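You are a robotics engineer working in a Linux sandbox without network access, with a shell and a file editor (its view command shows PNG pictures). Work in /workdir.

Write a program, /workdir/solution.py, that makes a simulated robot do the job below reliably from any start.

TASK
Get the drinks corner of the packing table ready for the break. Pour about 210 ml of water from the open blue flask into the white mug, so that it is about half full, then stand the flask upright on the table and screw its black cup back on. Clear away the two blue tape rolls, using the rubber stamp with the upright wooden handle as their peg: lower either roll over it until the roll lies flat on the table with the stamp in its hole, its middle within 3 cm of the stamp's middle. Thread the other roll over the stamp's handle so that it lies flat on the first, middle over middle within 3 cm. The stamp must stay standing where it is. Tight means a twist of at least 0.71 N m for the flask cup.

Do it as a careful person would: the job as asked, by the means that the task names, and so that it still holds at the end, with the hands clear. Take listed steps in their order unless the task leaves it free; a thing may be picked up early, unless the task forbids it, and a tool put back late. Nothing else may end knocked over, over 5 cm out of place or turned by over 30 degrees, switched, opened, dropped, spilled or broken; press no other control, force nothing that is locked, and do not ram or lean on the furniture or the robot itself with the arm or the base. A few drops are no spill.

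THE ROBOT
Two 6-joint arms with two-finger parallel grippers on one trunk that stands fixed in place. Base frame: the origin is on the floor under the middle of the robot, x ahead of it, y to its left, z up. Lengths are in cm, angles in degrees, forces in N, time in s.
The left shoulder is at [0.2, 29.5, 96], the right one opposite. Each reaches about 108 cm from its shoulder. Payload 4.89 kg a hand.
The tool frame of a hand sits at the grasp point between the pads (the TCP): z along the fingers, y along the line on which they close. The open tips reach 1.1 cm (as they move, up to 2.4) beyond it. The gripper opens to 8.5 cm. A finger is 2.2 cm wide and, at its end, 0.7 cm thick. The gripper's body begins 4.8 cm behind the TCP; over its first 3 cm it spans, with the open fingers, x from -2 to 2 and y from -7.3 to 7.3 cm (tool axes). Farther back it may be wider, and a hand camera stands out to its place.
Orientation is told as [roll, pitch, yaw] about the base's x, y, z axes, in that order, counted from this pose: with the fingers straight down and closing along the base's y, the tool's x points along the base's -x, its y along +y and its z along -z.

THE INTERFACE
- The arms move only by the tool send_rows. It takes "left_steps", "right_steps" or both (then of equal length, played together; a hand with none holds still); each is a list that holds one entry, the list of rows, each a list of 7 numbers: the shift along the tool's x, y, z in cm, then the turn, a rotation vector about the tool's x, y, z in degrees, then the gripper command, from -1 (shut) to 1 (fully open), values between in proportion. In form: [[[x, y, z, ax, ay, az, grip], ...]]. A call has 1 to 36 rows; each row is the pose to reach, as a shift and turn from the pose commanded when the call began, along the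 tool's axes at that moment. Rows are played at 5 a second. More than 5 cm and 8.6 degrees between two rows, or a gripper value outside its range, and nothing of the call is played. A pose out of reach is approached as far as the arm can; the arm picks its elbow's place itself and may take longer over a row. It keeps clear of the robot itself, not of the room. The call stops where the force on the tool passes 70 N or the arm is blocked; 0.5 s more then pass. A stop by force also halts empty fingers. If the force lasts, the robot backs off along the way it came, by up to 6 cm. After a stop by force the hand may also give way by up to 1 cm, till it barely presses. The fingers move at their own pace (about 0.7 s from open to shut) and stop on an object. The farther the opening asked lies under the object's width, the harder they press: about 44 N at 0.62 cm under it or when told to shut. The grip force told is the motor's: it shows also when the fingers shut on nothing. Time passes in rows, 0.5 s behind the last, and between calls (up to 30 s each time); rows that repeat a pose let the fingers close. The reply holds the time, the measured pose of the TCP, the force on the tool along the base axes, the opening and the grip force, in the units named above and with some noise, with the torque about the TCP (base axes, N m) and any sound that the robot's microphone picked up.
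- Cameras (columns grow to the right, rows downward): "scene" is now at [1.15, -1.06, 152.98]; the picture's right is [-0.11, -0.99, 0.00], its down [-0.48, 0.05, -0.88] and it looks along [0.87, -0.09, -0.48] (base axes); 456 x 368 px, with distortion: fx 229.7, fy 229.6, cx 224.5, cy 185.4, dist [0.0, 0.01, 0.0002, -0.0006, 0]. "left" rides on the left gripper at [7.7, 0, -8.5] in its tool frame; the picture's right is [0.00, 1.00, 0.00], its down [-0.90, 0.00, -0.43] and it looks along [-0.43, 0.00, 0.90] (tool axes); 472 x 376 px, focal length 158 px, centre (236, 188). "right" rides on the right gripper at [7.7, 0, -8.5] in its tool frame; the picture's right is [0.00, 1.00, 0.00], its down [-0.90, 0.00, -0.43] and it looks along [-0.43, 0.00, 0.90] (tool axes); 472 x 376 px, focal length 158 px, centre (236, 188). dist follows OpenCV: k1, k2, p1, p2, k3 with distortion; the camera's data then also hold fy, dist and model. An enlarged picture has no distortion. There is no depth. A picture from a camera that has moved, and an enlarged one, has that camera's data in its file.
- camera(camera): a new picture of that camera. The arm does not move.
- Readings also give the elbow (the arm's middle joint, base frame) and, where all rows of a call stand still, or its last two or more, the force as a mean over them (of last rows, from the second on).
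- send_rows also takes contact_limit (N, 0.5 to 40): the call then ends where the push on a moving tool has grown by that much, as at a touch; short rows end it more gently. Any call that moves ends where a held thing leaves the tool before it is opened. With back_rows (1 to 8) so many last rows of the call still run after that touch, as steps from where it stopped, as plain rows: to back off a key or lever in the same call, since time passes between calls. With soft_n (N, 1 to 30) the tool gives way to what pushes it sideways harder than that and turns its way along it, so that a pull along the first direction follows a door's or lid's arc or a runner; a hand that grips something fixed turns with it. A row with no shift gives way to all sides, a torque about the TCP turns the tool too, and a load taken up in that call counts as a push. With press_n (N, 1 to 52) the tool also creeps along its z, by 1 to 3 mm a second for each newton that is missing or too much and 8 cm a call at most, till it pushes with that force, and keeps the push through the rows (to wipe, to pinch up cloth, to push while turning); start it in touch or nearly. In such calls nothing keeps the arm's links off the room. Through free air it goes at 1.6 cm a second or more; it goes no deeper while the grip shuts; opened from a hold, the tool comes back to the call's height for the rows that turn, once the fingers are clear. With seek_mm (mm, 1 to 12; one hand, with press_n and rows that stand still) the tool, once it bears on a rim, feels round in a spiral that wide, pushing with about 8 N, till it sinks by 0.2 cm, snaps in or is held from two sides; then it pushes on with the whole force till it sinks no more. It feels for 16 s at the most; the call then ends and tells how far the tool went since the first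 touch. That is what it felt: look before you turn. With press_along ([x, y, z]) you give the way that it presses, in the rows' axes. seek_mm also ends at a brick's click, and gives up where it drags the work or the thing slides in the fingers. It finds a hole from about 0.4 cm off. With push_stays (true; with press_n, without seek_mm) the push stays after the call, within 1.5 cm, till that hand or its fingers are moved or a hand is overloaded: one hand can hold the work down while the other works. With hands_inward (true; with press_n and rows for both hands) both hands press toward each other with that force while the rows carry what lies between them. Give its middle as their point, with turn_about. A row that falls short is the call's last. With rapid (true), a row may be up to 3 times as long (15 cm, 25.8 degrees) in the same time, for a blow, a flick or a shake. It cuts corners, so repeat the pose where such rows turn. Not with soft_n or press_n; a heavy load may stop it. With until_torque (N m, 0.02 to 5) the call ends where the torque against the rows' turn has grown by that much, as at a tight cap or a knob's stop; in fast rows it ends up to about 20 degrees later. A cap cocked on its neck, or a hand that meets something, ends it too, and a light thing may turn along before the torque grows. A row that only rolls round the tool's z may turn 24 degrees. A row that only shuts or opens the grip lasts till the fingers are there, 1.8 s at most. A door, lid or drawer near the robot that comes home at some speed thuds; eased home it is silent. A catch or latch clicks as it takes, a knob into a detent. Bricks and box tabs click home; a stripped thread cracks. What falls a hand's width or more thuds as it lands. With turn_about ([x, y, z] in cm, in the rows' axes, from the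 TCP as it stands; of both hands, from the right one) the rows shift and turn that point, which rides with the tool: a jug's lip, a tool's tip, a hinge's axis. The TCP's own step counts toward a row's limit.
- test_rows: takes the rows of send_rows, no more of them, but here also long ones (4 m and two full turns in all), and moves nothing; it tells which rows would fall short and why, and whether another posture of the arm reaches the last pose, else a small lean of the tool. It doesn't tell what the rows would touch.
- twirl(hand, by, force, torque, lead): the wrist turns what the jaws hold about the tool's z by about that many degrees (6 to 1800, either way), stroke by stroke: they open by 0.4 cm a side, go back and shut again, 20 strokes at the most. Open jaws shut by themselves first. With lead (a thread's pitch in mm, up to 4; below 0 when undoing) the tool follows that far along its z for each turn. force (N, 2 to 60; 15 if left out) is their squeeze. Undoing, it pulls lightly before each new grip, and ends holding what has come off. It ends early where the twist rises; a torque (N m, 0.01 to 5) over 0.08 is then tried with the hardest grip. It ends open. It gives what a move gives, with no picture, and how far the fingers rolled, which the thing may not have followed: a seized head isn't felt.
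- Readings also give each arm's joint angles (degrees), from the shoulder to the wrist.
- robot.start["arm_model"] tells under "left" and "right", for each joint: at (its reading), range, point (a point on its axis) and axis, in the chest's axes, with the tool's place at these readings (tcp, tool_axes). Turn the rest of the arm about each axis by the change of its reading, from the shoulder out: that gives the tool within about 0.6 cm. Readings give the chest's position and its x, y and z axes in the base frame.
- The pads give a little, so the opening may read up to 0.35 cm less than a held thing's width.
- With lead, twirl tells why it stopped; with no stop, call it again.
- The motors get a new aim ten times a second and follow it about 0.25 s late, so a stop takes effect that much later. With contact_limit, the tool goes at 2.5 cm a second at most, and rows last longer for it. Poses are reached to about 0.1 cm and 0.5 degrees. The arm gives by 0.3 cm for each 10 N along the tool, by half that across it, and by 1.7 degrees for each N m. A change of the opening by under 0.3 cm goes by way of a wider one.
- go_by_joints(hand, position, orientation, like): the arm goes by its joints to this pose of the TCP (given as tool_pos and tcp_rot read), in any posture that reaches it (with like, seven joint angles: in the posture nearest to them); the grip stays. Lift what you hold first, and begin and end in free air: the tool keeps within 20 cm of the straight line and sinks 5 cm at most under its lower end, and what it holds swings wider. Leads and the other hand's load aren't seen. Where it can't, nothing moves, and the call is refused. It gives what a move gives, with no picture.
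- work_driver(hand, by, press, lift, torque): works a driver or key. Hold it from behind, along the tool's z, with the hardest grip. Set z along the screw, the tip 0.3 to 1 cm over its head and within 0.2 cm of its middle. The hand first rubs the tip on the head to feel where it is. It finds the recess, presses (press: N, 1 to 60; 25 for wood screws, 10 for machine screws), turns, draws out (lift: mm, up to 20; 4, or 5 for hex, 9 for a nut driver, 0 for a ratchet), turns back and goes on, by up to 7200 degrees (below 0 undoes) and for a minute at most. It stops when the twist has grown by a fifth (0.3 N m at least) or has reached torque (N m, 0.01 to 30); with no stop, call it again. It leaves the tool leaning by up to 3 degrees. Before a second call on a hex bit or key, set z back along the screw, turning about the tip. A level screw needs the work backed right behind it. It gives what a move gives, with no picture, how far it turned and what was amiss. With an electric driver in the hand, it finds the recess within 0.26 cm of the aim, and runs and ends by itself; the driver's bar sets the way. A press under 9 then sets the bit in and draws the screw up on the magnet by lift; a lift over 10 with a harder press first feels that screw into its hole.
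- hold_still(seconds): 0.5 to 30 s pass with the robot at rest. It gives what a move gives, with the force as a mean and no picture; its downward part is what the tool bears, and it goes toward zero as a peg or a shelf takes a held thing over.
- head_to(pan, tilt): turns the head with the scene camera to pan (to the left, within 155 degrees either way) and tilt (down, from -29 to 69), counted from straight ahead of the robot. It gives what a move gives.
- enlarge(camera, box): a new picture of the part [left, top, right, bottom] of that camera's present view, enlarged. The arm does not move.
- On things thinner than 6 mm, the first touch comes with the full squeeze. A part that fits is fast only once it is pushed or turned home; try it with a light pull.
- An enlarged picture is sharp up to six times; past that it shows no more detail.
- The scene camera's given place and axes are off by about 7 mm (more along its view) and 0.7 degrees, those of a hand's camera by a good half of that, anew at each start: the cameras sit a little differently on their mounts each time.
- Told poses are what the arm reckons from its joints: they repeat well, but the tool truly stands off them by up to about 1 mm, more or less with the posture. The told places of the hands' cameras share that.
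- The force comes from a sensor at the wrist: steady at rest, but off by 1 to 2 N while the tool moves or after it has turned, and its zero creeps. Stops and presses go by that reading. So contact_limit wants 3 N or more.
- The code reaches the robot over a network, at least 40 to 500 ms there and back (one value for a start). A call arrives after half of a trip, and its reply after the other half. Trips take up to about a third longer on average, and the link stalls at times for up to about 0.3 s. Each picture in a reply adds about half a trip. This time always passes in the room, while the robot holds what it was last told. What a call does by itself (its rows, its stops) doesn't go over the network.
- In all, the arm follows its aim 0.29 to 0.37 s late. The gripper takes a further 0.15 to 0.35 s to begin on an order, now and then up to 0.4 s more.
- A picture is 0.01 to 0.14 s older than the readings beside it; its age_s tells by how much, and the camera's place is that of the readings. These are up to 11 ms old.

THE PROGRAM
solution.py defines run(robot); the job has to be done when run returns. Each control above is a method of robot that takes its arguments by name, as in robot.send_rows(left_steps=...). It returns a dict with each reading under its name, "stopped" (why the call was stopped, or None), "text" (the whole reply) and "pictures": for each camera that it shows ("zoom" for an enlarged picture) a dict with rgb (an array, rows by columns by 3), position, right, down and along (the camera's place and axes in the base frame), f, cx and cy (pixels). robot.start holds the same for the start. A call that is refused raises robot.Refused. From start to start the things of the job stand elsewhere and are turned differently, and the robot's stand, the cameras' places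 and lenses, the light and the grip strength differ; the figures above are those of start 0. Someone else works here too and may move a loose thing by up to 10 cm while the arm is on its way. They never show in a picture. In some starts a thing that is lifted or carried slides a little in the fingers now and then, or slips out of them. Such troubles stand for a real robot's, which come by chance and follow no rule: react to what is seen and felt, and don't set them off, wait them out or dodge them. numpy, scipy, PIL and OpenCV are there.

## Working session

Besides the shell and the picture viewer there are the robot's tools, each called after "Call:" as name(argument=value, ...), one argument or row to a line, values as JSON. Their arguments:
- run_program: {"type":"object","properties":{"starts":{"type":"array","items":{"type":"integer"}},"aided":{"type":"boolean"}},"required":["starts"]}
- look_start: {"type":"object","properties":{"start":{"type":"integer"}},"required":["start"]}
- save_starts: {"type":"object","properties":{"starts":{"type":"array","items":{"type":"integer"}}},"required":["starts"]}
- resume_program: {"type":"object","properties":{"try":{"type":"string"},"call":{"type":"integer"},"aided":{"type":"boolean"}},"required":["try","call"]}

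Start 0 reads:
time: 0.0
left_tool_pos: [36.52, 13.23, 132.43]
left_tcp_rot: [0.0, -0.2, -0.2]
left_force: [0.0, 0.0, 0.0]
left_torque: [0.0, 0.0, 0.0]
left_opening: 8.51
left_gripper_force: 0.0
left_joint angles: [24.7, -6.6, 0.0, 68.6, 62.1, 90.1, 24.5]
left_elbow: [1.21, 43.4, 138.19]
right_tool_pos: [43.66, -18.61, 126.43]
right_tcp_rot: [0.0, -0.1, 0.0]
right_force: [0.0, 0.0, 0.0]
right_torque: [0.0, 0.0, 0.0]
right_opening: 8.51
right_gripper_force: 0.0
right_joint angles: [14.3, -6.7, 0.0, 78.3, 71.7, 90.0, 14.3]
right_elbow: [1.0, -42.5, 138.18]
chest position: [-0.0, -0.01, 96.0]
chest axes: [[1.0, 0.0, 0.0], [0.0, 1.0, 0.0], [0.0, 0.0, 1.0]]
head pan, tilt: [-6.2, 28.7]
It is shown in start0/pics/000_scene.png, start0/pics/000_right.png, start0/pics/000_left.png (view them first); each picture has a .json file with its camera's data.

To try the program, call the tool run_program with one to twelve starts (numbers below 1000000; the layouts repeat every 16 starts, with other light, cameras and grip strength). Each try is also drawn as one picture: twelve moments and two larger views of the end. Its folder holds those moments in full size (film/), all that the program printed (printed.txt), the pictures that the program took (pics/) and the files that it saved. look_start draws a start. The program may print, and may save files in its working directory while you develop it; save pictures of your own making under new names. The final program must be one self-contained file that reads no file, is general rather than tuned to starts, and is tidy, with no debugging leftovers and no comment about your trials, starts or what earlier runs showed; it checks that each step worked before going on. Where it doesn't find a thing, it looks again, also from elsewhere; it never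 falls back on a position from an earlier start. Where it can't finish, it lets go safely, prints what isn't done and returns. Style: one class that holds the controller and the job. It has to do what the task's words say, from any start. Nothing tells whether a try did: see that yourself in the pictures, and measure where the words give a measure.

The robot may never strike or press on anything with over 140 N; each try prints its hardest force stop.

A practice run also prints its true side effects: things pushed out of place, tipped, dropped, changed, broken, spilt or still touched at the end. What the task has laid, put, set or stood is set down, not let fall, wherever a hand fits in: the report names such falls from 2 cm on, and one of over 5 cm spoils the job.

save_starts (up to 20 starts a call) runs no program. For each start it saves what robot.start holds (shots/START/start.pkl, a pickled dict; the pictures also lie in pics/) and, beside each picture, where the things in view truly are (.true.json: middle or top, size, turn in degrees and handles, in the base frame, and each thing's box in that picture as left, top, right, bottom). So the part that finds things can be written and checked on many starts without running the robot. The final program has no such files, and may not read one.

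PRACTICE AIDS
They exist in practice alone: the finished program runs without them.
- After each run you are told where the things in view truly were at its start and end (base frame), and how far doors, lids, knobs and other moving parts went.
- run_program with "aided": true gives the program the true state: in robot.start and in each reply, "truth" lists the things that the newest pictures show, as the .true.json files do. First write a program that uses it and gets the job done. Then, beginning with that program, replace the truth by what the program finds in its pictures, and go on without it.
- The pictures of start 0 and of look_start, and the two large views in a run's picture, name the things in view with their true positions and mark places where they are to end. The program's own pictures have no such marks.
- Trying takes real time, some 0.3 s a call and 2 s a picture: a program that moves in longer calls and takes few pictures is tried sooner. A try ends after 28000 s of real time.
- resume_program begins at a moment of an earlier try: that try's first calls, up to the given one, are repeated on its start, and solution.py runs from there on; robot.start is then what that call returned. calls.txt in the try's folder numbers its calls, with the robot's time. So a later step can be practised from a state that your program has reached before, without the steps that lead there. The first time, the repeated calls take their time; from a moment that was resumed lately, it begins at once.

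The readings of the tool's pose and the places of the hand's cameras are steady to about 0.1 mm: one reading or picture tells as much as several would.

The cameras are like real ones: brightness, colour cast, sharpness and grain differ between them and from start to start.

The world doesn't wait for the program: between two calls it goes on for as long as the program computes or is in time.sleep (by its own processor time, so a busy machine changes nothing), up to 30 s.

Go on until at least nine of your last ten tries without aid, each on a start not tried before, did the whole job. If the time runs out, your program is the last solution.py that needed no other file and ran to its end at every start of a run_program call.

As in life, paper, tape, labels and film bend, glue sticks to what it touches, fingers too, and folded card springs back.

```bash
cd /workdir; ls -laR . | head -60; cat start0/pics/*.json; nproc; free -g; python3 -c "import cv2, scipy, numpy; print(cv2.__version__, scipy.__version__, numpy.__version__)"; pip list 2>/dev/null | head -80
```

```text
.:
total 16
drwxr-xr-x  4 agent agent 4096 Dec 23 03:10 .
drwxr-xr-x 22 root  root  4096 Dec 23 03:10 ..
drwxr-xr-x  2 agent agent 4096 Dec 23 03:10 pics
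drwxr-xr-x  3 agent agent 4096 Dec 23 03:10 start0

./pics:
total 8
drwxr-xr-x 2 agent agent 4096 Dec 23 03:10 .
drwxr-xr-x 4 agent agent 4096 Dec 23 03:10 ..

./start0:
total 12
drwxr-xr-x 3 agent agent 4096 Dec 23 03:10 .
drwxr-xr-x 4 agent agent 4096 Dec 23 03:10 ..
drwxr-xr-x 2 agent agent 4096 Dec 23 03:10 pics

./start0/pics:
total 772
drwxr-xr-x 2 agent agent   4096 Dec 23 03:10 .
drwxr-xr-x 3 agent agent   4096 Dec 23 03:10 ..
-rw-r--r-- 1 agent agent    191 Jan  1  1970 000_left.json
-rw-r--r-- 1 agent agent 277683 Jan  1  1970 000_left.png
-rw-r--r-- 1 agent agent    194 Jan  1  1970 000_right.json
-rw-r--r-- 1 agent agent 257158 Jan  1  1970 000_right.png
-rw-r--r-- 1 agent agent    268 Jan  1  1970 000_scene.json
-rw-r--r-- 1 agent agent 232521 Jan  1  1970 000_scene.png
{"position": [28.83, 13.2, 140.85], "right": [0.004, 1.0, 0.0007], "down": [0.9014, -0.0039, 0.4331], "along": [0.4331, -0.001, -0.9014], "f": 158.1, "cx": 236.0, "cy": 188.0, "age_s": 0.033}{"position": [35.98, -18.61, 134.87], "right": [0.0014, 1.0, 0.0011], "down": [0.9021, -0.0017, 0.4316], "along": [0.4316, 0.0004, -0.9021], "f": 158.1, "cx": 236.0, "cy": 188.0, "age_s": 0.037}{"position": [1.15, -1.06, 152.98], "right": [-0.108, -0.9941, 0.0], "down": [-0.4771, 0.0518, -0.8773], "along": [0.8722, -0.0948, -0.4799], "f": 229.7, "cx": 224.5, "cy": 185.4, "fy": 229.6, "dist": [0.0, 0.01, 0.0002, -0.0006, 0], "model": "radial", "age_s": 0.038}2
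               total        used        free      shared  buff/cache   available
Mem:               3           0           3           0           0           3
Swap:              0           0           0
4.12.0 1.16.1 2.3.5
```

View /workdir/start0/pics/000_scene.png

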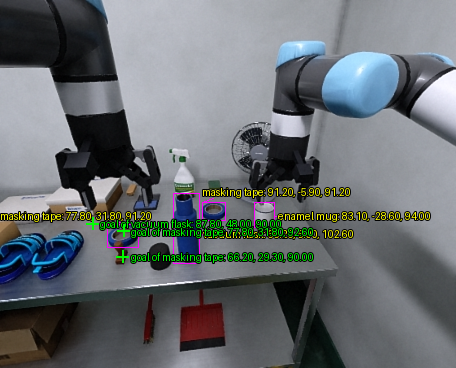

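View /workdir/start0/pics/000_right.png

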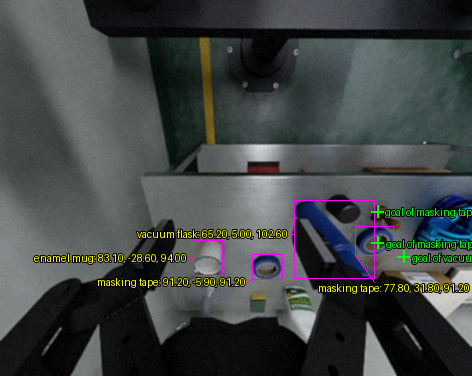

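View /workdir/start0/pics/000_left.png

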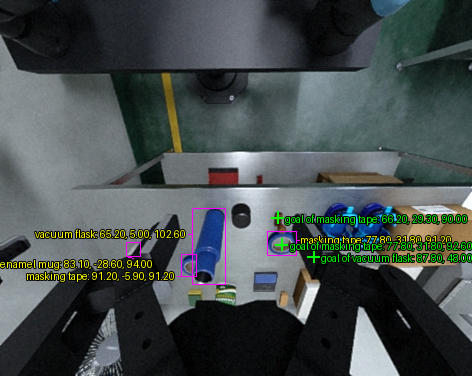

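Call:
save_starts(
  starts=[0,1,2,3,4,5,6,7,8,9,10,11,12,13,14,15],
)

```text
shots/0: start.pkl, pics/000_scene.true.json, pics/000_right.true.json, pics/000_left.true.json
shots/1: start.pkl, pics/000_scene.true.json, pics/000_right.true.json, pics/000_left.true.json
shots/2: start.pkl, pics/000_scene.true.json, pics/000_right.true.json, pics/000_left.true.json
shots/3: start.pkl, pics/000_scene.true.json, pics/000_right.true.json, pics/000_left.true.json
shots/4: start.pkl, pics/000_scene.true.json, pics/000_right.true.json, pics/000_left.true.json
shots/5: start.pkl, pics/000_scene.true.json, pics/000_right.true.json, pics/000_left.true.json
shots/6: start.pkl, pics/000_scene.true.json, pics/000_right.true.json, pics/000_left.true.json
shots/7: start.pkl, pics/000_scene.true.json, pics/000_right.true.json, pics/000_left.true.json
shots/8: start.pkl, pics/000_scene.true.json, pics/000_right.true.json, pics/000_left.true.json
shots/9: start.pkl, pics/000_scene.true.json, pics/000_right.true.json, pics/000_left.true.json
shots/10: start.pkl, pics/000_scene.true.json, pics/000_right.true.json, pics/000_left.true.json
shots/11: start.pkl, pics/000_scene.true.json, pics/000_right.true.json, pics/000_left.true.json
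shots/12: start.pkl, pics/000_scene.true.json, pics/000_right.true.json, pics/000_left.true.json
shots/13: start.pkl, pics/000_scene.true.json, pics/000_right.true.json, pics/000_left.true.json
shots/14: start.pkl, pics/000_scene.true.json, pics/000_right.true.json, pics/000_left.true.json
shots/15: start.pkl, pics/000_scene.true.json, pics/000_right.true.json, pics/000_left.true.json
```

Call:
look_start(
  start=1,
)

```text
time: 0.0
left_tool_pos: [36.78, 12.46, 128.49]
left_tcp_rot: [0.0, 0.0, 0.0]
left_force: [0.0, 0.0, 0.0]
left_torque: [0.0, 0.0, 0.0]
left_opening: 8.51
left_gripper_force: 0.2
left_joint angles: [25.5, -7.9, 0.0, 76.0, 68.1, 90.0, 25.6]
left_elbow: [0.4, 43.9, 138.09]
right_tool_pos: [32.98, -20.46, 134.89]
right_tcp_rot: [0.1, -0.1, 0.0]
right_force: [0.0, 0.0, 0.0]
right_torque: [0.0, 0.0, 0.0]
right_opening: 8.51
right_gripper_force: 0.0
right_joint angles: [15.8, -14.6, 0.0, 70.5, 56.1, 90.0, 15.8]
right_elbow: [-4.5, -44.2, 137.1]
chest position: [0.02, -0.01, 95.99]
chest axes: [[1.0, 0.0, 0.0], [0.0, 1.0, 0.0], [0.0, 0.0, 1.0]]
head pan, tilt: [-14.0, 38.3]
pictures: runs/002_start1/pics/000_scene.png, runs/002_start1/pics/000_right.png, runs/002_start1/pics/000_left.png
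```

```bash
cd /workdir; ls -R shots/0; for f in shots/0/pics/*.true.json; do echo $f; cat $f; echo; done; python3 -c "
import pickle
d=pickle.load(open('shots/0/start.pkl','rb'))
for k,v in d.items():
    if k=='pictures':
        for c,p in v.items():
            print(c,{a:(b.shape if a=='rgb' else b) for a,b in p.items()})
    else: print(k,':',v)
"; python3 --version; python3 -c "import matplotlib" ; python3 -c "import mujoco"; python3 -c "import sklearn"; python3 -c "import torch"; which gcc g++
```

```text
shots/0:
pics
start.pkl

shots/0/pics:
000_left.json
000_left.png
000_left.true.json
000_right.json
000_right.png
000_right.true.json
000_scene.json
000_scene.png
000_scene.true.json
shots/0/pics/000_left.true.json
{"time_s": 0.0, "things": [{"name": "vacuum flask", "centre": [65.2, 5.0, 102.6], "size": [7.6, 7.6, 25.3], "yaw": -88.0, "tilt": 0, "foot_top_z": [90.0, 115.3], "box": [192, 208, 225, 284]}, {"name": "enamel mug", "centre": [83.1, -28.6, 94.0], "size": [11.8, 8.6, 8.0], "yaw": -52.0, "tilt": 0, "foot_top_z": [90.0, 98.0], "handles": [[86.6, -33.1, 95.1]], "box": [126, 242, 140, 256]}, {"name": "packing table top", "top": [87.8, 48.0, 90.0], "size": [189.0, 67.6], "yaw": -90.0}, {"name": "masking tape", "centre": [77.8, 31.8, 91.2], "size": [11.2, 11.2, 2.5], "yaw": -110.0, "tilt": 0, "foot_top_z": [90.0, 92.5], "box": [267, 231, 296, 255]}, {"name": "masking tape", "centre": [91.2, -5.9, 91.2], "size": [11.2, 11.2, 2.5], "yaw": -98.0, "tilt": 0, "foot_top_z": [90.0, 92.5], "box": [181, 254, 196, 276]}]}
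shots/0/pics/000_right.true.json
{"time_s": 0.0, "things": [{"name": "vacuum flask", "centre": [65.2, 5.0, 102.6], "size": [7.6, 7.6, 25.3], "yaw": -88.0, "tilt": 0, "foot_top_z": [90.0, 115.3], "box": [294, 200, 374, 278]}, {"name": "enamel mug", "centre": [83.1, -28.6, 94.0], "size": [11.8, 8.6, 8.0], "yaw": -52.0, "tilt": 0, "foot_top_z": [90.0, 98.0], "handles": [[86.6, -33.1, 95.1]], "box": [193, 240, 222, 275]}, {"name": "packing table top", "top": [87.8, 48.0, 90.0], "size": [189.0, 67.6], "yaw": -90.0}, {"name": "masking tape", "centre": [77.8, 31.8, 91.2], "size": [11.2, 11.2, 2.5], "yaw": -110.0, "tilt": 0, "foot_top_z": [90.0, 92.5], "box": [355, 226, 393, 255]}, {"name": "masking tape", "centre": [91.2, -5.9, 91.2], "size": [11.2, 11.2, 2.5], "yaw": -98.0, "tilt": 0, "foot_top_z": [90.0, 92.5], "box": [252, 254, 282, 279]}]}
shots/0/pics/000_scene.true.json
{"time_s": 0.0, "things": [{"name": "vacuum flask", "centre": [65.2, 5.0, 102.6], "size": [7.6, 7.6, 25.3], "yaw": -88.0, "tilt": 0, "foot_top_z": [90.0, 115.3], "box": [173, 193, 199, 263]}, {"name": "enamel mug", "centre": [83.1, -28.6, 94.0], "size": [11.8, 8.6, 8.0], "yaw": -52.0, "tilt": 0, "foot_top_z": [90.0, 98.0], "handles": [[86.6, -33.1, 95.1]], "box": [254, 202, 274, 227]}, {"name": "packing table top", "top": [87.8, 48.0, 90.0], "size": [189.0, 67.6], "yaw": -90.0}, {"name": "masking tape", "centre": [77.8, 31.8, 91.2], "size": [11.2, 11.2, 2.5], "yaw": -110.0, "tilt": 0, "foot_top_z": [90.0, 92.5], "box": [107, 224, 138, 247]}, {"name": "masking tape", "centre": [91.2, -5.9, 91.2], "size": [11.2, 11.2, 2.5], "yaw": -98.0, "tilt": 0, "foot_top_z": [90.0, 92.5], "box": [202, 202, 225, 220]}]}
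stopped : None
text : time: 0.0
left_tool_pos: [36.52, 13.23, 132.43]
left_tcp_rot: [0.0, -0.2, -0.2]
left_force: [0.0, 0.0, 0.0]
left_torque: [0.0, 0.0, 0.0]
left_opening: 8.51
left_gripper_force: 0.0
left_joint angles: [24.7, -6.6, 0.0, 68.6, 62.1, 90.1, 24.5]
left_elbow: [1.21, 43.4, 138.19]
right_tool_pos: [43.66, -18.61, 126.43]
right_tcp_rot: [0.0, -0.1, 0.0]
right_force: [0.0, 0.0, 0.0]
right_torque: [0.0, 0.0, 0.0]
right_opening: 8.51
right_gripper_force: 0.0
right_joint angles: [14.3, -6.7, 0.0, 78.3, 71.7, 90.0, 14.3]
right_elbow: [1.0, -42.5, 138.18]
chest position: [-0.0, -0.01, 96.0]
chest axes: [[1.0, 0.0, 0.0], [0.0, 1.0, 0.0], [0.0, 0.0, 1.0]]
head pan, tilt: [-6.2, 28.7]
time : 0.0
left_tool_pos : [36.52, 13.23, 132.43]
left_tcp_rot : [0.0, -0.2, -0.2]
left_force : [0.0, 0.0, 0.0]
left_torque : [0.0, 0.0, 0.0]
left_opening : 8.51
left_gripper_force : 0.0
left_joint angles : [24.7, -6.6, 0.0, 68.6, 62.1, 90.1, 24.5]
left_elbow : [1.21, 43.4, 138.19]
right_tool_pos : [43.66, -18.61, 126.43]
right_tcp_rot : [0.0, -0.1, 0.0]
right_force : [0.0, 0.0, 0.0]
right_torque : [0.0, 0.0, 0.0]
right_opening : 8.51
right_gripper_force : 0.0
right_joint angles : [14.3, -6.7, 0.0, 78.3, 71.7, 90.0, 14.3]
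right_elbow : [1.0, -42.5, 138.18]
chest position : [-0.0, -0.01, 96.0]
chest axes : [[1.0, 0.0, 0.0], [0.0, 1.0, 0.0], [0.0, 0.0, 1.0]]
head pan, tilt : [-6.2, 28.7]
scene {'position': array([  1.15,  -1.06, 152.98]), 'right': array([-0.108 , -0.9941,  0.    ]), 'down': array([-0.4771,  0.0518, -0.8773]), 'along': array([ 0.8722, -0.0948, -0.4799]), 'f': 229.7, 'cx': 224.5, 'cy': 185.4, 'fy': 229.6, 'dist': array([ 0.    ,  0.01  ,  0.0002, -0.0006,  0.    ]), 'model': 'radial', 'age_s': 0.038, 'rgb': (368, 456, 3)}
right {'position': array([ 35.98, -18.61, 134.87]), 'right': array([0.0014, 1.    , 0.0011]), 'down': array([ 0.9021, -0.0017,  0.4316]), 'along': array([ 4.316e-01,  4.000e-04, -9.021e-01]), 'f': 158.1, 'cx': 236.0, 'cy': 188.0, 'age_s': 0.037, 'rgb': (376, 472, 3)}
left {'position': array([ 28.83,  13.2 , 140.85]), 'right': array([4.e-03, 1.e+00, 7.e-04]), 'down': array([ 0.9014, -0.0039,  0.4331]), 'along': array([ 0.4331, -0.001 , -0.9014]), 'f': 158.1, 'cx': 236.0, 'cy': 188.0, 'age_s': 0.033, 'rgb': (376, 472, 3)}
arm_model : {'left': {'at': [24.71, -6.65, 0.0, 68.64, 62.14, 90.06, 24.53], 'range': [[-170.0, 170.0], [-95.0, 112.0], [0.0, 0.0], [2.0, 164.0], [-66.0, 273.0], [-170.0, 170.0], [-175.0, 175.0]], 'point': [[6.0, 42.0, 0.0], [0.23, 29.46, 0.0], [0.23, 29.46, 0.0], [1.24, 43.42, 42.21], [32.68, 28.95, 60.62], [27.37, 17.42, 60.62], [36.48, 13.24, 50.65]], 'axis': [[0.0, 0.0, -1.0], [0.418, 0.9085, 0.0], [0.0, 0.0, 0.0], [0.418, 0.9085, 0.0], [-0.418, -0.9085, 0.0], [0.9085, -0.418, 0.0026], [-0.0028, 0.0001, 1.0]], 'slides': [False, False, False, False, False, False, False], 'tcp': [36.52, 13.23, 36.45], 'tool_axes': [[-1.0, 0.0031, -0.0028], [0.0031, 1.0, -0.0001], [0.0028, -0.0001, -1.0]]}, 'right': {'at': [14.26, -6.69, 0.0, 78.27, 71.65, 89.99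, 14.27], 'range': [[-170.0, 170.0], [-95.0, 112.0], [0.0, 0.0], [2.0, 164.0], [-66.0, 273.0], [-170.0, 170.0], [-175.0, 175.0]], 'point': [[6.0, -42.0, 0.0], [2.6, -28.63, 0.0], [2.6, -28.63, 0.0], [1.03, -42.54, 42.21], [37.07, -33.38, 54.6], [33.94, -21.07, 54.6], [43.65, -18.61, 44.61]], 'axis': [[0.0, 0.0, 1.0], [-0.2463, 0.9692, 0.0], [0.0, 0.0, 0.0], [-0.2463, 0.9692, 0.0], [0.2463, -0.9692, 0.0], [-0.9692, -0.2463, -0.0013], [0.0012, 0.0005, -1.0]], 'slides': [False, False, False, False, False, False, False], 'tcp': [43.67, -18.6, 30.41], 'tool_axes': [[-1.0, 0.0002, -0.0012], [0.0002, 1.0, 0.0005], [0.0012, 0.0005, -1.0]]}}
Python 3.13.15Traceback (most recent call last):
  File "<string>", line 1, in <module>
    import matplotlib
ModuleNotFoundError: No module named 'matplotlib'
Traceback (most recent call last):
  File "<string>", line 1, in <module>
    import sklearn
ModuleNotFoundError: No module named 'sklearn'
Traceback (most recent call last):
  File "<string>", line 1, in <module>
    import torch
ModuleNotFoundError: No module named 'torch'
which: no gcc in (/usr/local/sbin:/usr/local/bin:/usr/sbin:/usr/bin:/sbin:/bin)
which: no g++ in (/usr/local/sbin:/usr/local/bin:/usr/sbin:/usr/bin:/sbin:/bin)
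```

View /workdir/runs/002_start1/pics/000_scene.png

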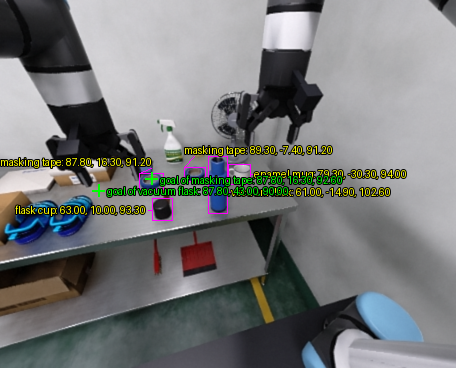

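```bash
cd /workdir; cat > tab.py <<'E'
import json,glob,pickle,sys
import numpy as np
for s in range(16):
    th={}
    for c in ['scene','left','right']:
        for t in json.load(open(f'shots/{s}/pics/000_{c}.true.json'))['things']:
            k=(t['name'],tuple(t.get('centre',t.get('top'))))
            th[k]=t
    d=pickle.load(open(f'shots/{s}/start.pkl','rb'))
    print('start',s,d['left_tool_pos'],d['right_tool_pos'],d['head pan, tilt'],d['pictures']['scene']['position'],d['pictures']['scene']['f'],d['pictures']['left']['f'],d['chest position'])
    for k in sorted(th):
        t=th[k]; print('   ',k,t['size'],t['yaw'],t.get('handles',''))
E
python3 tab.py
python3 -c "
from PIL import Image
import pickle
for cam in ['scene','left']:
    W=Image.new('RGB',(472*4,376*4))
    for s in range(16):
        d=pickle.load(open(f'shots/{s}/start.pkl','rb'))
        W.paste(Image.fromarray(d['pictures'][cam]['rgb']),((s%4)*472,(s//4)*376))
    W.save(f'/tmp/all_{cam}.png')
"
```

```text
start 0 [36.52, 13.23, 132.43] [43.66, -18.61, 126.43] [-6.2, 28.7] [  1.15  -1.06 152.98] 229.7 158.1 [-0.0, -0.01, 96.0]
    ('enamel mug', (83.1, -28.6, 94.0)) [11.8, 8.6, 8.0] -52.0 [[86.6, -33.1, 95.1]]
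    ('masking tape', (77.8, 31.8, 91.2)) [11.2, 11.2, 2.5] -110.0 
    ('masking tape', (91.2, -5.9, 91.2)) [11.2, 11.2, 2.5] -98.0 
    ('packing table top', (87.8, 48.0, 90.0)) [189.0, 67.6] -90.0 
    ('vacuum flask', (65.2, 5.0, 102.6)) [7.6, 7.6, 25.3] -88.0 
start 1 [36.78, 12.46, 128.49] [32.98, -20.46, 134.89] [-14.0, 38.3] [  0.38  -2.24 151.38] 184.7 158.1 [0.02, -0.01, 95.99]
    ('enamel mug', (79.3, -30.3, 94.0)) [11.8, 8.6, 8.0] 74.0 [[80.9, -24.8, 95.1]]
    ('flask cup', (63.0, 10.0, 93.3)) [7.4, 7.2, 6.6] -180.0 
    ('masking tape', (87.8, 16.3, 91.2)) [11.2, 11.2, 2.5] -119.0 
    ('masking tape', (89.3, -7.4, 91.2)) [11.2, 11.2, 2.5] -173.0 
    ('packing table top', (87.8, 43.0, 90.0)) [189.0, 67.6] -90.0 
    ('vacuum flask', (61.0, -14.9, 102.6)) [7.6, 7.6, 25.3] 174.0 
start 2 [36.36, 13.53, 126.31] [33.51, -19.63, 132.04] [-15.5, 33.3] [  0.63  -2.56 152.2 ] 208.5 158.1 [-0.0, 0.02, 96.01]
    ('enamel mug', (85.1, -34.3, 94.0)) [11.8, 8.6, 8.0] 37.0 [[89.6, -30.9, 95.1]]
    ('masking tape', (89.3, 6.3, 91.2)) [11.2, 11.2, 2.5] 91.0 
    ('masking tape', (95.5, -13.2, 91.2)) [11.2, 11.2, 2.5] -75.0 
    ('packing table top', (92.8, 38.0, 90.0)) [189.0, 67.6] -90.0 
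    ('vacuum flask', (79.2, -18.8, 102.6)) [7.6, 7.6, 25.3] -73.0 
start 3 [37.7, 9.17, 126.38] [40.09, -25.26, 128.75] [-10.3, 41.7] [  0.25  -1.61 150.84] 225.9 158.1 [-0.0, 0.01, 95.99]
    ('enamel mug', (64.3, -42.6, 94.0)) [11.8, 8.6, 8.0] -82.0 [[65.1, -48.2, 95.1]]
    ('flask cup', (63.0, 5.0, 93.3)) [7.4, 7.2, 6.6] -180.0 
    ('masking tape', (85.9, -15.6, 91.2)) [11.2, 11.2, 2.5] 70.0 
    ('masking tape', (89.1, 24.3, 91.2)) [11.2, 11.2, 2.5] -4.0 
    ('packing table top', (87.8, 38.0, 90.0)) [189.0, 67.6] -90.0 
    ('vacuum flask', (57.8, -9.0, 102.6)) [7.6, 7.6, 25.3] 8.0 
start 4 [43.11, 19.7, 126.42] [42.73, -20.65, 126.4] [-8.3, 40.1] [  0.42  -1.31 151.09] 193.4 158.1 [0.02, 0.0, 96.01]
    ('enamel mug', (65.3, -25.5, 94.0)) [11.8, 8.6, 8.0] -105.0 [[63.8, -31.0, 95.1]]
    ('flask cup', (68.0, 10.0, 93.3)) [7.4, 7.2, 6.6] 180.0 
    ('masking tape', (87.9, 12.2, 91.2)) [11.2, 11.2, 2.5] 120.0 
    ('masking tape', (93.2, -5.5, 91.2)) [11.2, 11.2, 2.5] 169.0 
    ('packing table top', (92.8, 43.0, 90.0)) [189.0, 67.6] -90.0 
    ('vacuum flask', (68.5, -10.0, 102.6)) [7.6, 7.6, 25.3] -116.0 
start 5 [33.91, 18.87, 131.78] [37.23, -10.89, 126.42] [-4.3, 33.5] [  0.94  -0.72 152.17] 190.6 158.1 [0.02, 0.0, 95.99]
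    ('enamel mug', (59.7, -27.1, 94.0)) [11.8, 8.6, 8.0] 102.0 [[58.5, -21.6, 95.1]]
    ('masking tape', (83.5, -0.3, 91.2)) [11.2, 11.2, 2.5] 176.0 
    ('masking tape', (84.5, 15.7, 91.2)) [11.2, 11.2, 2.5] 14.0 
    ('packing table top', (87.8, 48.0, 90.0)) [189.0, 67.6] -90.0 
    ('vacuum flask', (67.9, 0.3, 102.6)) [7.6, 7.6, 25.3] -177.0 
start 6 [35.35, 62.95, 126.41] [36.46, -13.33, 126.34] [-8.1, 27.1] [  1.17  -1.39 153.24] 185.7 158.1 [0.0, 0.02, 95.99]
    ('enamel mug', (82.3, -42.1, 94.0)) [11.8, 8.6, 8.0] 144.0 [[77.7, -38.7, 95.1]]
    ('masking tape', (77.2, 7.6, 91.2)) [11.2, 11.2, 2.5] -93.0 
    ('masking tape', (84.1, -10.4, 91.2)) [11.2, 11.2, 2.5] 72.0 
    ('packing table top', (87.8, 43.0, 90.0)) [189.0, 67.6] -90.0 
    ('vacuum flask', (75.2, 23.6, 102.6)) [7.6, 7.6, 25.3] -4.0 
start 7 [38.13, 7.3, 126.4] [33.49, -19.49, 133.32] [-18.2, 42.7] [-1.3000e-01 -2.7800e+00  1.5068e+02] 221.6 158.1 [0.01, 0.01, 96.0]
    ('enamel mug', (69.9, -36.5, 94.0)) [11.8, 8.6, 8.0] 172.0 [[64.3, -35.7, 95.1]]
    ('flask cup', (63.0, 5.0, 93.3)) [7.4, 7.2, 6.6] 180.0 
    ('masking tape', (77.8, -14.8, 91.2)) [11.2, 11.2, 2.5] 70.0 
    ('masking tape', (83.0, 8.7, 91.2)) [11.2, 11.2, 2.5] -170.0 
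    ('packing table top', (87.8, 38.0, 90.0)) [189.0, 67.6] -90.0 
    ('vacuum flask', (62.3, -10.4, 102.6)) [7.6, 7.6, 25.3] 156.0 
start 8 [38.03, 7.77, 129.6] [39.95, -25.53, 130.27] [-13.6, 22.7] [  1.14  -2.36 154.01] 171.6 158.1 [-0.02, 0.0, 96.01]
    ('enamel mug', (69.1, -40.2, 94.0)) [11.8, 8.6, 8.0] 136.0 [[65.0, -36.2, 95.1]]
    ('masking tape', (89.1, -14.8, 91.2)) [11.2, 11.2, 2.5] -66.0 
    ('masking tape', (91.0, 18.8, 91.2)) [11.2, 11.2, 2.5] -176.0 
    ('packing table top', (92.8, 38.0, 90.0)) [189.0, 67.6] -90.0 
    ('vacuum flask', (74.2, -14.5, 102.6)) [7.6, 7.6, 25.3] -66.0 
start 9 [34.37, 18.03, 131.81] [36.14, -14.11, 126.32] [-10.5, 35.6] [  0.68  -1.72 151.82] 237.5 158.1 [0.0, -0.01, 95.99]
    ('enamel mug', (58.1, -37.6, 94.0)) [11.8, 8.6, 8.0] 77.0 [[59.4, -32.0, 95.1]]
    ('masking tape', (85.2, 28.4, 91.2)) [11.2, 11.2, 2.5] 144.0 
    ('masking tape', (90.1, -7.0, 91.2)) [11.2, 11.2, 2.5] 78.0 
    ('packing table top', (87.8, 43.0, 90.0)) [189.0, 67.6] -90.0 
    ('vacuum flask', (78.9, 7.3, 102.6)) [7.6, 7.6, 25.3] 82.0 
start 10 [43.57, 18.73, 126.4] [41.43, -23.1, 126.4] [-18.6, 41.5] [-7.0000e-02 -2.8800e+00  1.5087e+02] 229.0 158.1 [-0.0, 0.0, 96.01]
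    ('enamel mug', (72.6, -22.1, 94.0)) [11.8, 8.6, 8.0] -9.0 [[78.2, -23.0, 95.1]]
    ('flask cup', (63.0, 5.0, 93.3)) [7.4, 7.2, 6.6] 180.0 
    ('masking tape', (93.1, 0.3, 91.2)) [11.2, 11.2, 2.5] 156.0 
    ('masking tape', (94.5, -15.7, 91.2)) [11.2, 11.2, 2.5] 111.0 
    ('packing table top', (87.8, 38.0, 90.0)) [189.0, 67.6] -90.0 
    ('vacuum flask', (73.3, -6.3, 102.6)) [7.6, 7.6, 25.3] -37.0 
start 11 [43.44, 19.12, 126.4] [36.1, -14.25, 130.01] [-13.0, 40.8] [  0.23  -2.04 150.98] 193.7 158.1 [0.0, 0.01, 96.0]
    ('enamel mug', (70.2, -21.0, 94.0)) [11.8, 8.6, 8.0] -177.0 [[64.5, -21.3, 95.1]]
    ('flask cup', (63.0, 5.0, 93.3)) [7.4, 7.2, 6.6] 180.0 
    ('masking tape', (84.2, -29.0, 91.2)) [11.2, 11.2, 2.5] 96.0 
    ('masking tape', (85.1, 13.5, 91.2)) [11.2, 11.2, 2.5] -180.0 
    ('packing table top', (87.8, 38.0, 90.0)) [189.0, 67.6] -90.0 
    ('rubber stamp', (70.7, 26.8, 93.9)) [5.6, 3.2, 7.9] 180.0 
    ('vacuum flask', (75.9, -5.2, 102.6)) [7.6, 7.6, 25.3] -52.0 
start 12 [35.11, 16.52, 128.74] [34.79, -17.22, 133.26] [-7.4, 35.3] [  0.78  -1.22 151.87] 231.9 158.1 [-0.01, 0.01, 95.99]
    ('enamel mug', (79.0, -32.4, 94.0)) [11.8, 8.6, 8.0] -109.0 [[77.2, -37.7, 95.1]]
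    ('masking tape', (89.3, 27.5, 91.2)) [11.2, 11.2, 2.5] 177.0 
    ('masking tape', (96.7, -11.1, 91.2)) [11.2, 11.2, 2.5] -12.0 
    ('packing table top', (87.8, 43.0, 90.0)) [189.0, 67.6] -90.0 
    ('vacuum flask', (65.0, -6.3, 102.6)) [7.6, 7.6, 25.3] -131.0 
start 13 [34.86, 17.03, 129.93] [37.48, -10.02, 126.41] [-2.2, 35.7] [  0.82  -0.36 151.79] 204.2 158.1 [-0.01, -0.01, 95.98]
    ('enamel mug', (66.2, -26.0, 94.0)) [11.8, 8.6, 8.0] 173.0 [[60.6, -25.3, 95.1]]
    ('masking tape', (82.1, 11.0, 91.2)) [11.2, 11.2, 2.5] 53.0 
    ('masking tape', (90.1, -10.8, 91.2)) [11.2, 11.2, 2.5] 21.0 
    ('packing table top', (87.8, 43.0, 90.0)) [189.0, 67.6] -90.0 
    ('vacuum flask', (58.5, 21.1, 102.6)) [7.6, 7.6, 25.3] -58.0 
start 14 [36.2, 13.87, 126.39] [34.96, -16.78, 131.56] [-8.1, 29.2] [  1.09  -1.38 152.89] 214.3 158.1 [0.01, -0.01, 95.99]
    ('enamel mug', (63.4, -29.8, 94.0)) [11.8, 8.6, 8.0] 4.0 [[69.1, -29.4, 95.1]]
    ('flask cup', (63.0, 10.0, 93.3)) [7.4, 7.2, 6.6] -180.0 
    ('masking tape', (82.6, -7.2, 91.2)) [11.2, 11.2, 2.5] -28.0 
    ('masking tape', (84.5, 11.4, 91.2)) [11.2, 11.2, 2.5] -8.0 
    ('packing table top', (87.8, 43.0, 90.0)) [189.0, 67.6] -90.0 
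    ('vacuum flask', (67.7, -2.4, 102.6)) [7.6, 7.6, 25.3] 28.0 
start 15 [37.17, 11.17, 128.73] [36.09, -14.41, 130.87] [-10.6, 28.6] [  1.06  -1.81 152.99] 193.4 158.1 [-0.0, -0.0, 96.0]
    ('enamel mug', (84.0, -25.1, 94.0)) [11.8, 8.6, 8.0] 173.0 [[78.4, -24.4, 95.1]]
    ('flask cup', (63.0, 10.0, 93.3)) [7.4, 7.2, 6.6] -180.0 
    ('masking tape', (86.2, 27.0, 91.2)) [11.2, 11.2, 2.5] 82.0 
    ('masking tape', (87.0, -6.5, 91.2)) [11.2, 11.2, 2.5] 173.0 
    ('packing table top', (87.8, 43.0, 90.0)) [189.0, 67.6] -90.0 
    ('vacuum flask', (67.3, -7.9, 102.6)) [7.6, 7.6, 25.3] -61.0 
```

View /tmp/all_scene.png

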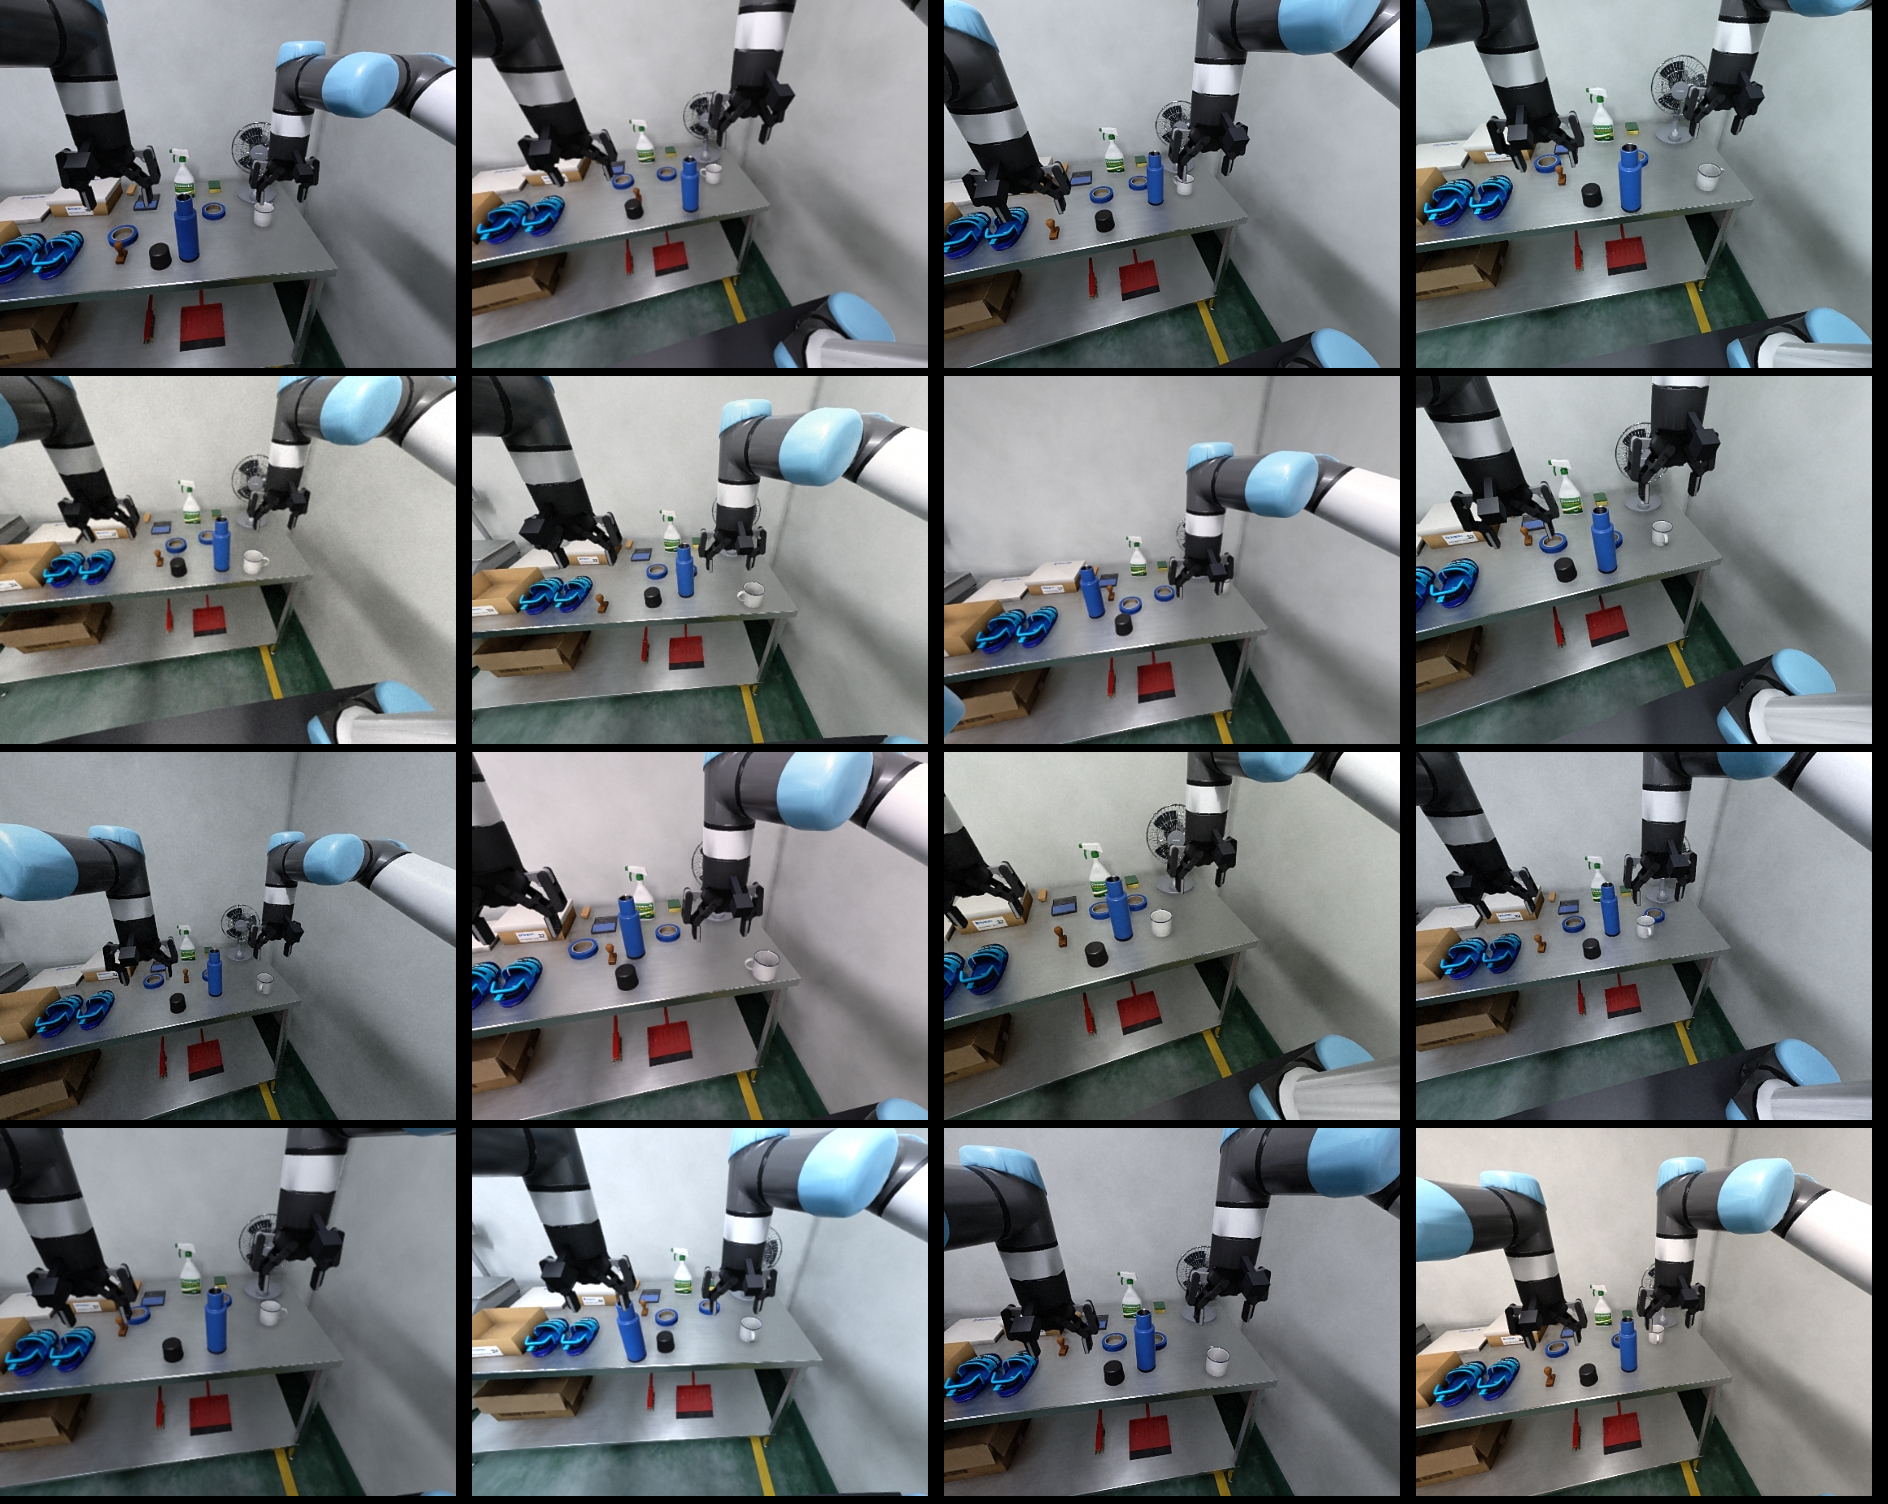

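```bash
cd /workdir; cat > solution.py <<'E'
import numpy as np, os, sys, time, pickle
from scipy.spatial.transform import Rotation as Rot
R0=np.diag([-1.,1,-1])
def pose(r,h): return np.array(r[h+'_tool_pos']), Rot.from_euler('xyz',r[h+'_tcp_rot'],degrees=True).as_matrix()@R0
def run(robot):
    print(os.getcwd(), os.listdir('.'), sys.path, os.path.exists('/workdir/tab.py'), [a for a in dir(robot)])
    r=robot.start
    print(r.get('truth'))
    def rows(h,p1,R1,n,g=1):
        p,R=pose(r,h)
        d=R.T@(np.array(p1)-p); w=Rot.from_matrix(R.T@R1).as_rotvec(degrees=True)
        return [[[*(d*(i+1)/n),*(w*(i+1)/n),g] for i in range(n)]]
    t=time.time()
    print(robot.test_rows(left_steps=rows('left',[40,45,130],R0,10),right_steps=rows('right',[140,-45,130],R0,10)))
    r=robot.send_rows(left_steps=rows('left',[35,50,130],R0,12),right_steps=rows('right',[35,-50,130],R0,12))
    print(time.time()-t, {k:v for k,v in r.items() if k!='pictures'}, r['pictures'].keys())
    t=time.time()
    r=robot.head_to(pan=0,tilt=38)
    print(time.time()-t, r['text'], r['pictures'].keys())
    t=time.time()
    c=robot.camera(camera='scene')
    print(time.time()-t, {k:v for k,v in c.items() if k!='pictures'})
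    P=c['pictures']['scene']
    def proj(X):
        d=np.array(X)-P['position']; z=d@P['along']
        return P['cx']+P['f']*(d@P['right'])/z, P['cy']+P['f']*(d@P['down'])/z
    for X in [(65,5,104),(83,-28,94),(66,25,93),(78,32,91),(100,10,95)]:
        u,v=proj(X)
        t=time.time()
        z=robot.enlarge(camera='scene',box=[int(u-38),int(v-38),int(u+38),int(v+38)])
        print(time.time()-t,z['text'],{k:(v.shape if k=='rgb' else v) for k,v in z['pictures']['zoom'].items()})
    z=robot.enlarge(camera='scene',box=[100,100,350,260])
    print(z['text'],{k:(v.shape if k=='rgb' else v) for k,v in z['pictures']['zoom'].items()})
    r=robot.head_to(pan=-50,tilt=45); robot.camera(camera='scene')
    r=robot.head_to(pan=50,tilt=35); robot.camera(camera='scene')
    for i in range(6):
        r=robot.hold_still(seconds=2); print(r['text'])
E
```

```text
(no output)
```

Call:
run_program(
  starts=[0],
  aided=true,
)

```text
start 0: the program ran to its end; ended at 24 s after 20 calls; force stops 0; side effects: none; picture: runs/003_start0/film.png
truly, at the start (base frame, cm): vacuum flask middle [65.2, 5.0, 102.6], turned -88.0 degrees; enamel mug middle [83.1, -28.6, 94.0], turned -52.0 degrees; packing table top top [87.8, 48.0, 90.0], turned -90.0 degrees; masking tape middle [77.8, 31.8, 91.2], turned -110.0 degrees; masking tape middle [91.2, -5.9, 91.2], turned -98.0 degrees
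truly, at the end (base frame, cm): vacuum flask middle [65.2, 5.0, 102.6], turned -88.0 degrees; enamel mug middle [83.1, -28.6, 94.0], turned -52.0 degrees; packing table top top [87.8, 48.0, 90.0], turned -90.0 degrees; masking tape middle [77.8, 31.8, 91.2], turned -110.0 degrees; masking tape middle [91.2, -5.9, 91.2], turned -98.0 degrees
0.0, 84.4, 60.5, 89.9, -41.8]
right_elbow: [-6.3, -30.0, 134.89]
chest position: [-0.0, -0.01, 96.0]
chest axes: [[1.0, 0.0, 0.0], [0.0, 1.0, 0.0], [0.0, 0.0, 1.0]]
head pan, tilt: [50.0, 35.0]
time: 19.1
left_tool_pos: [34.98, 50.0, 130.05]
left_tcp_rot: [0.1, -0.1, -0.2]
left_force: [0.0, -0.4, -0.5]
left_mean force: [-0.09, -0.31, -0.53]
left_torque: [0.07, 0.01, 0.01]
left_opening: 8.51
left_gripper_force: 0.0
left_joint angles: [-41.8, -23.9, 0.0, 84.3, 60.6, 90.1, -42.0]
left_elbow: [-6.38, 30.01, 134.9]
right_tool_pos: [35.03, -49.96, 129.96]
right_tcp_rot: [0.0, -0.1, 0.0]
right_force: [0.2, 0.1, -0.1]
right_mean force: [0.39, 0.3, -0.02]
right_torque: [-0.01, 0.02, 0.02]
right_opening: 8.51
right_gripper_force: 0.1
right_joint angles: [-41.8, -23.9, 0.0, 84.4, 60.5, 89.9, -41.8]
right_elbow: [-6.3, -30.0, 134.89]
chest position: [-0.0, -0.01, 96.0]
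chest axes: [[1.0, 0.0, 0.0], [0.0, 1.0, 0.0], [0.0, 0.0, 1.0]]
head pan, tilt: [50.0, 35.0]
time: 21.6
left_tool_pos: [34.98, 50.0, 130.06]
left_tcp_rot: [0.1, -0.1, -0.2]
left_force: [0.0, -0.7, -0.8]
left_mean force: [-0.09, -0.44, -0.45]
left_torque: [0.1, 0.0, 0.02]
left_opening: 8.51
left_gripper_force: 0.0
left_joint angles: [-41.8, -23.9, 0.0, 84.3, 60.6, 90.1, -42.0]
left_elbow: [-6.38, 30.01, 134.9]
right_tool_pos: [35.03, -49.96, 129.96]
right_tcp_rot: [0.0, -0.1, 0.0]
right_force: [0.2, 0.3, -0.2]
right_mean force: [0.22, 0.26, -0.02]
right_torque: [-0.04, 0.02, 0.01]
right_opening: 8.51
right_gripper_force: 0.0
right_joint angles: [-41.8, -23.9, 0.0, 84.4, 60.5, 89.9, -41.8]
right_elbow: [-6.3, -30.0, 134.89]
chest position: [-0.0, -0.01, 96.0]
chest axes: [[1.0, 0.0, 0.0], [0.0, 1.0, 0.0], [0.0, 0.0, 1.0]]
head pan, tilt: [50.0, 35.0]
time: 24.2
left_tool_pos: [34.98, 49.99, 130.05]
left_tcp_rot: [0.1, -0.1, -0.2]
left_force: [-0.3, -0.3, -0.1]
left_mean force: [-0.1, -0.4, -0.33]
left_torque: [0.05, -0.03, 0.02]
left_opening: 8.51
left_gripper_force: 0.0
left_joint angles: [-41.8, -23.9, 0.0, 84.3, 60.6, 90.1, -42.0]
left_elbow: [-6.38, 30.01, 134.9]
right_tool_pos: [35.03, -49.96, 129.96]
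right_tcp_rot: [0.0, -0.1, 0.0]
right_force: [0.1, 0.3, 0.0]
right_mean force: [0.18, 0.22, -0.02]
right_torque: [-0.05, 0.0, 0.01]
right_opening: 8.51
right_gripper_force: 0.0
right_joint angles: [-41.8, -23.9, 0.0, 84.4, 60.5, 89.9, -41.8]
right_elbow: [-6.3, -30.0, 134.89]
chest position: [-0.0, -0.01, 96.0]
chest axes: [[1.0, 0.0, 0.0], [0.0, 1.0, 0.0], [0.0, 0.0, 1.0]]
head pan, tilt: [50.0, 35.0]
```

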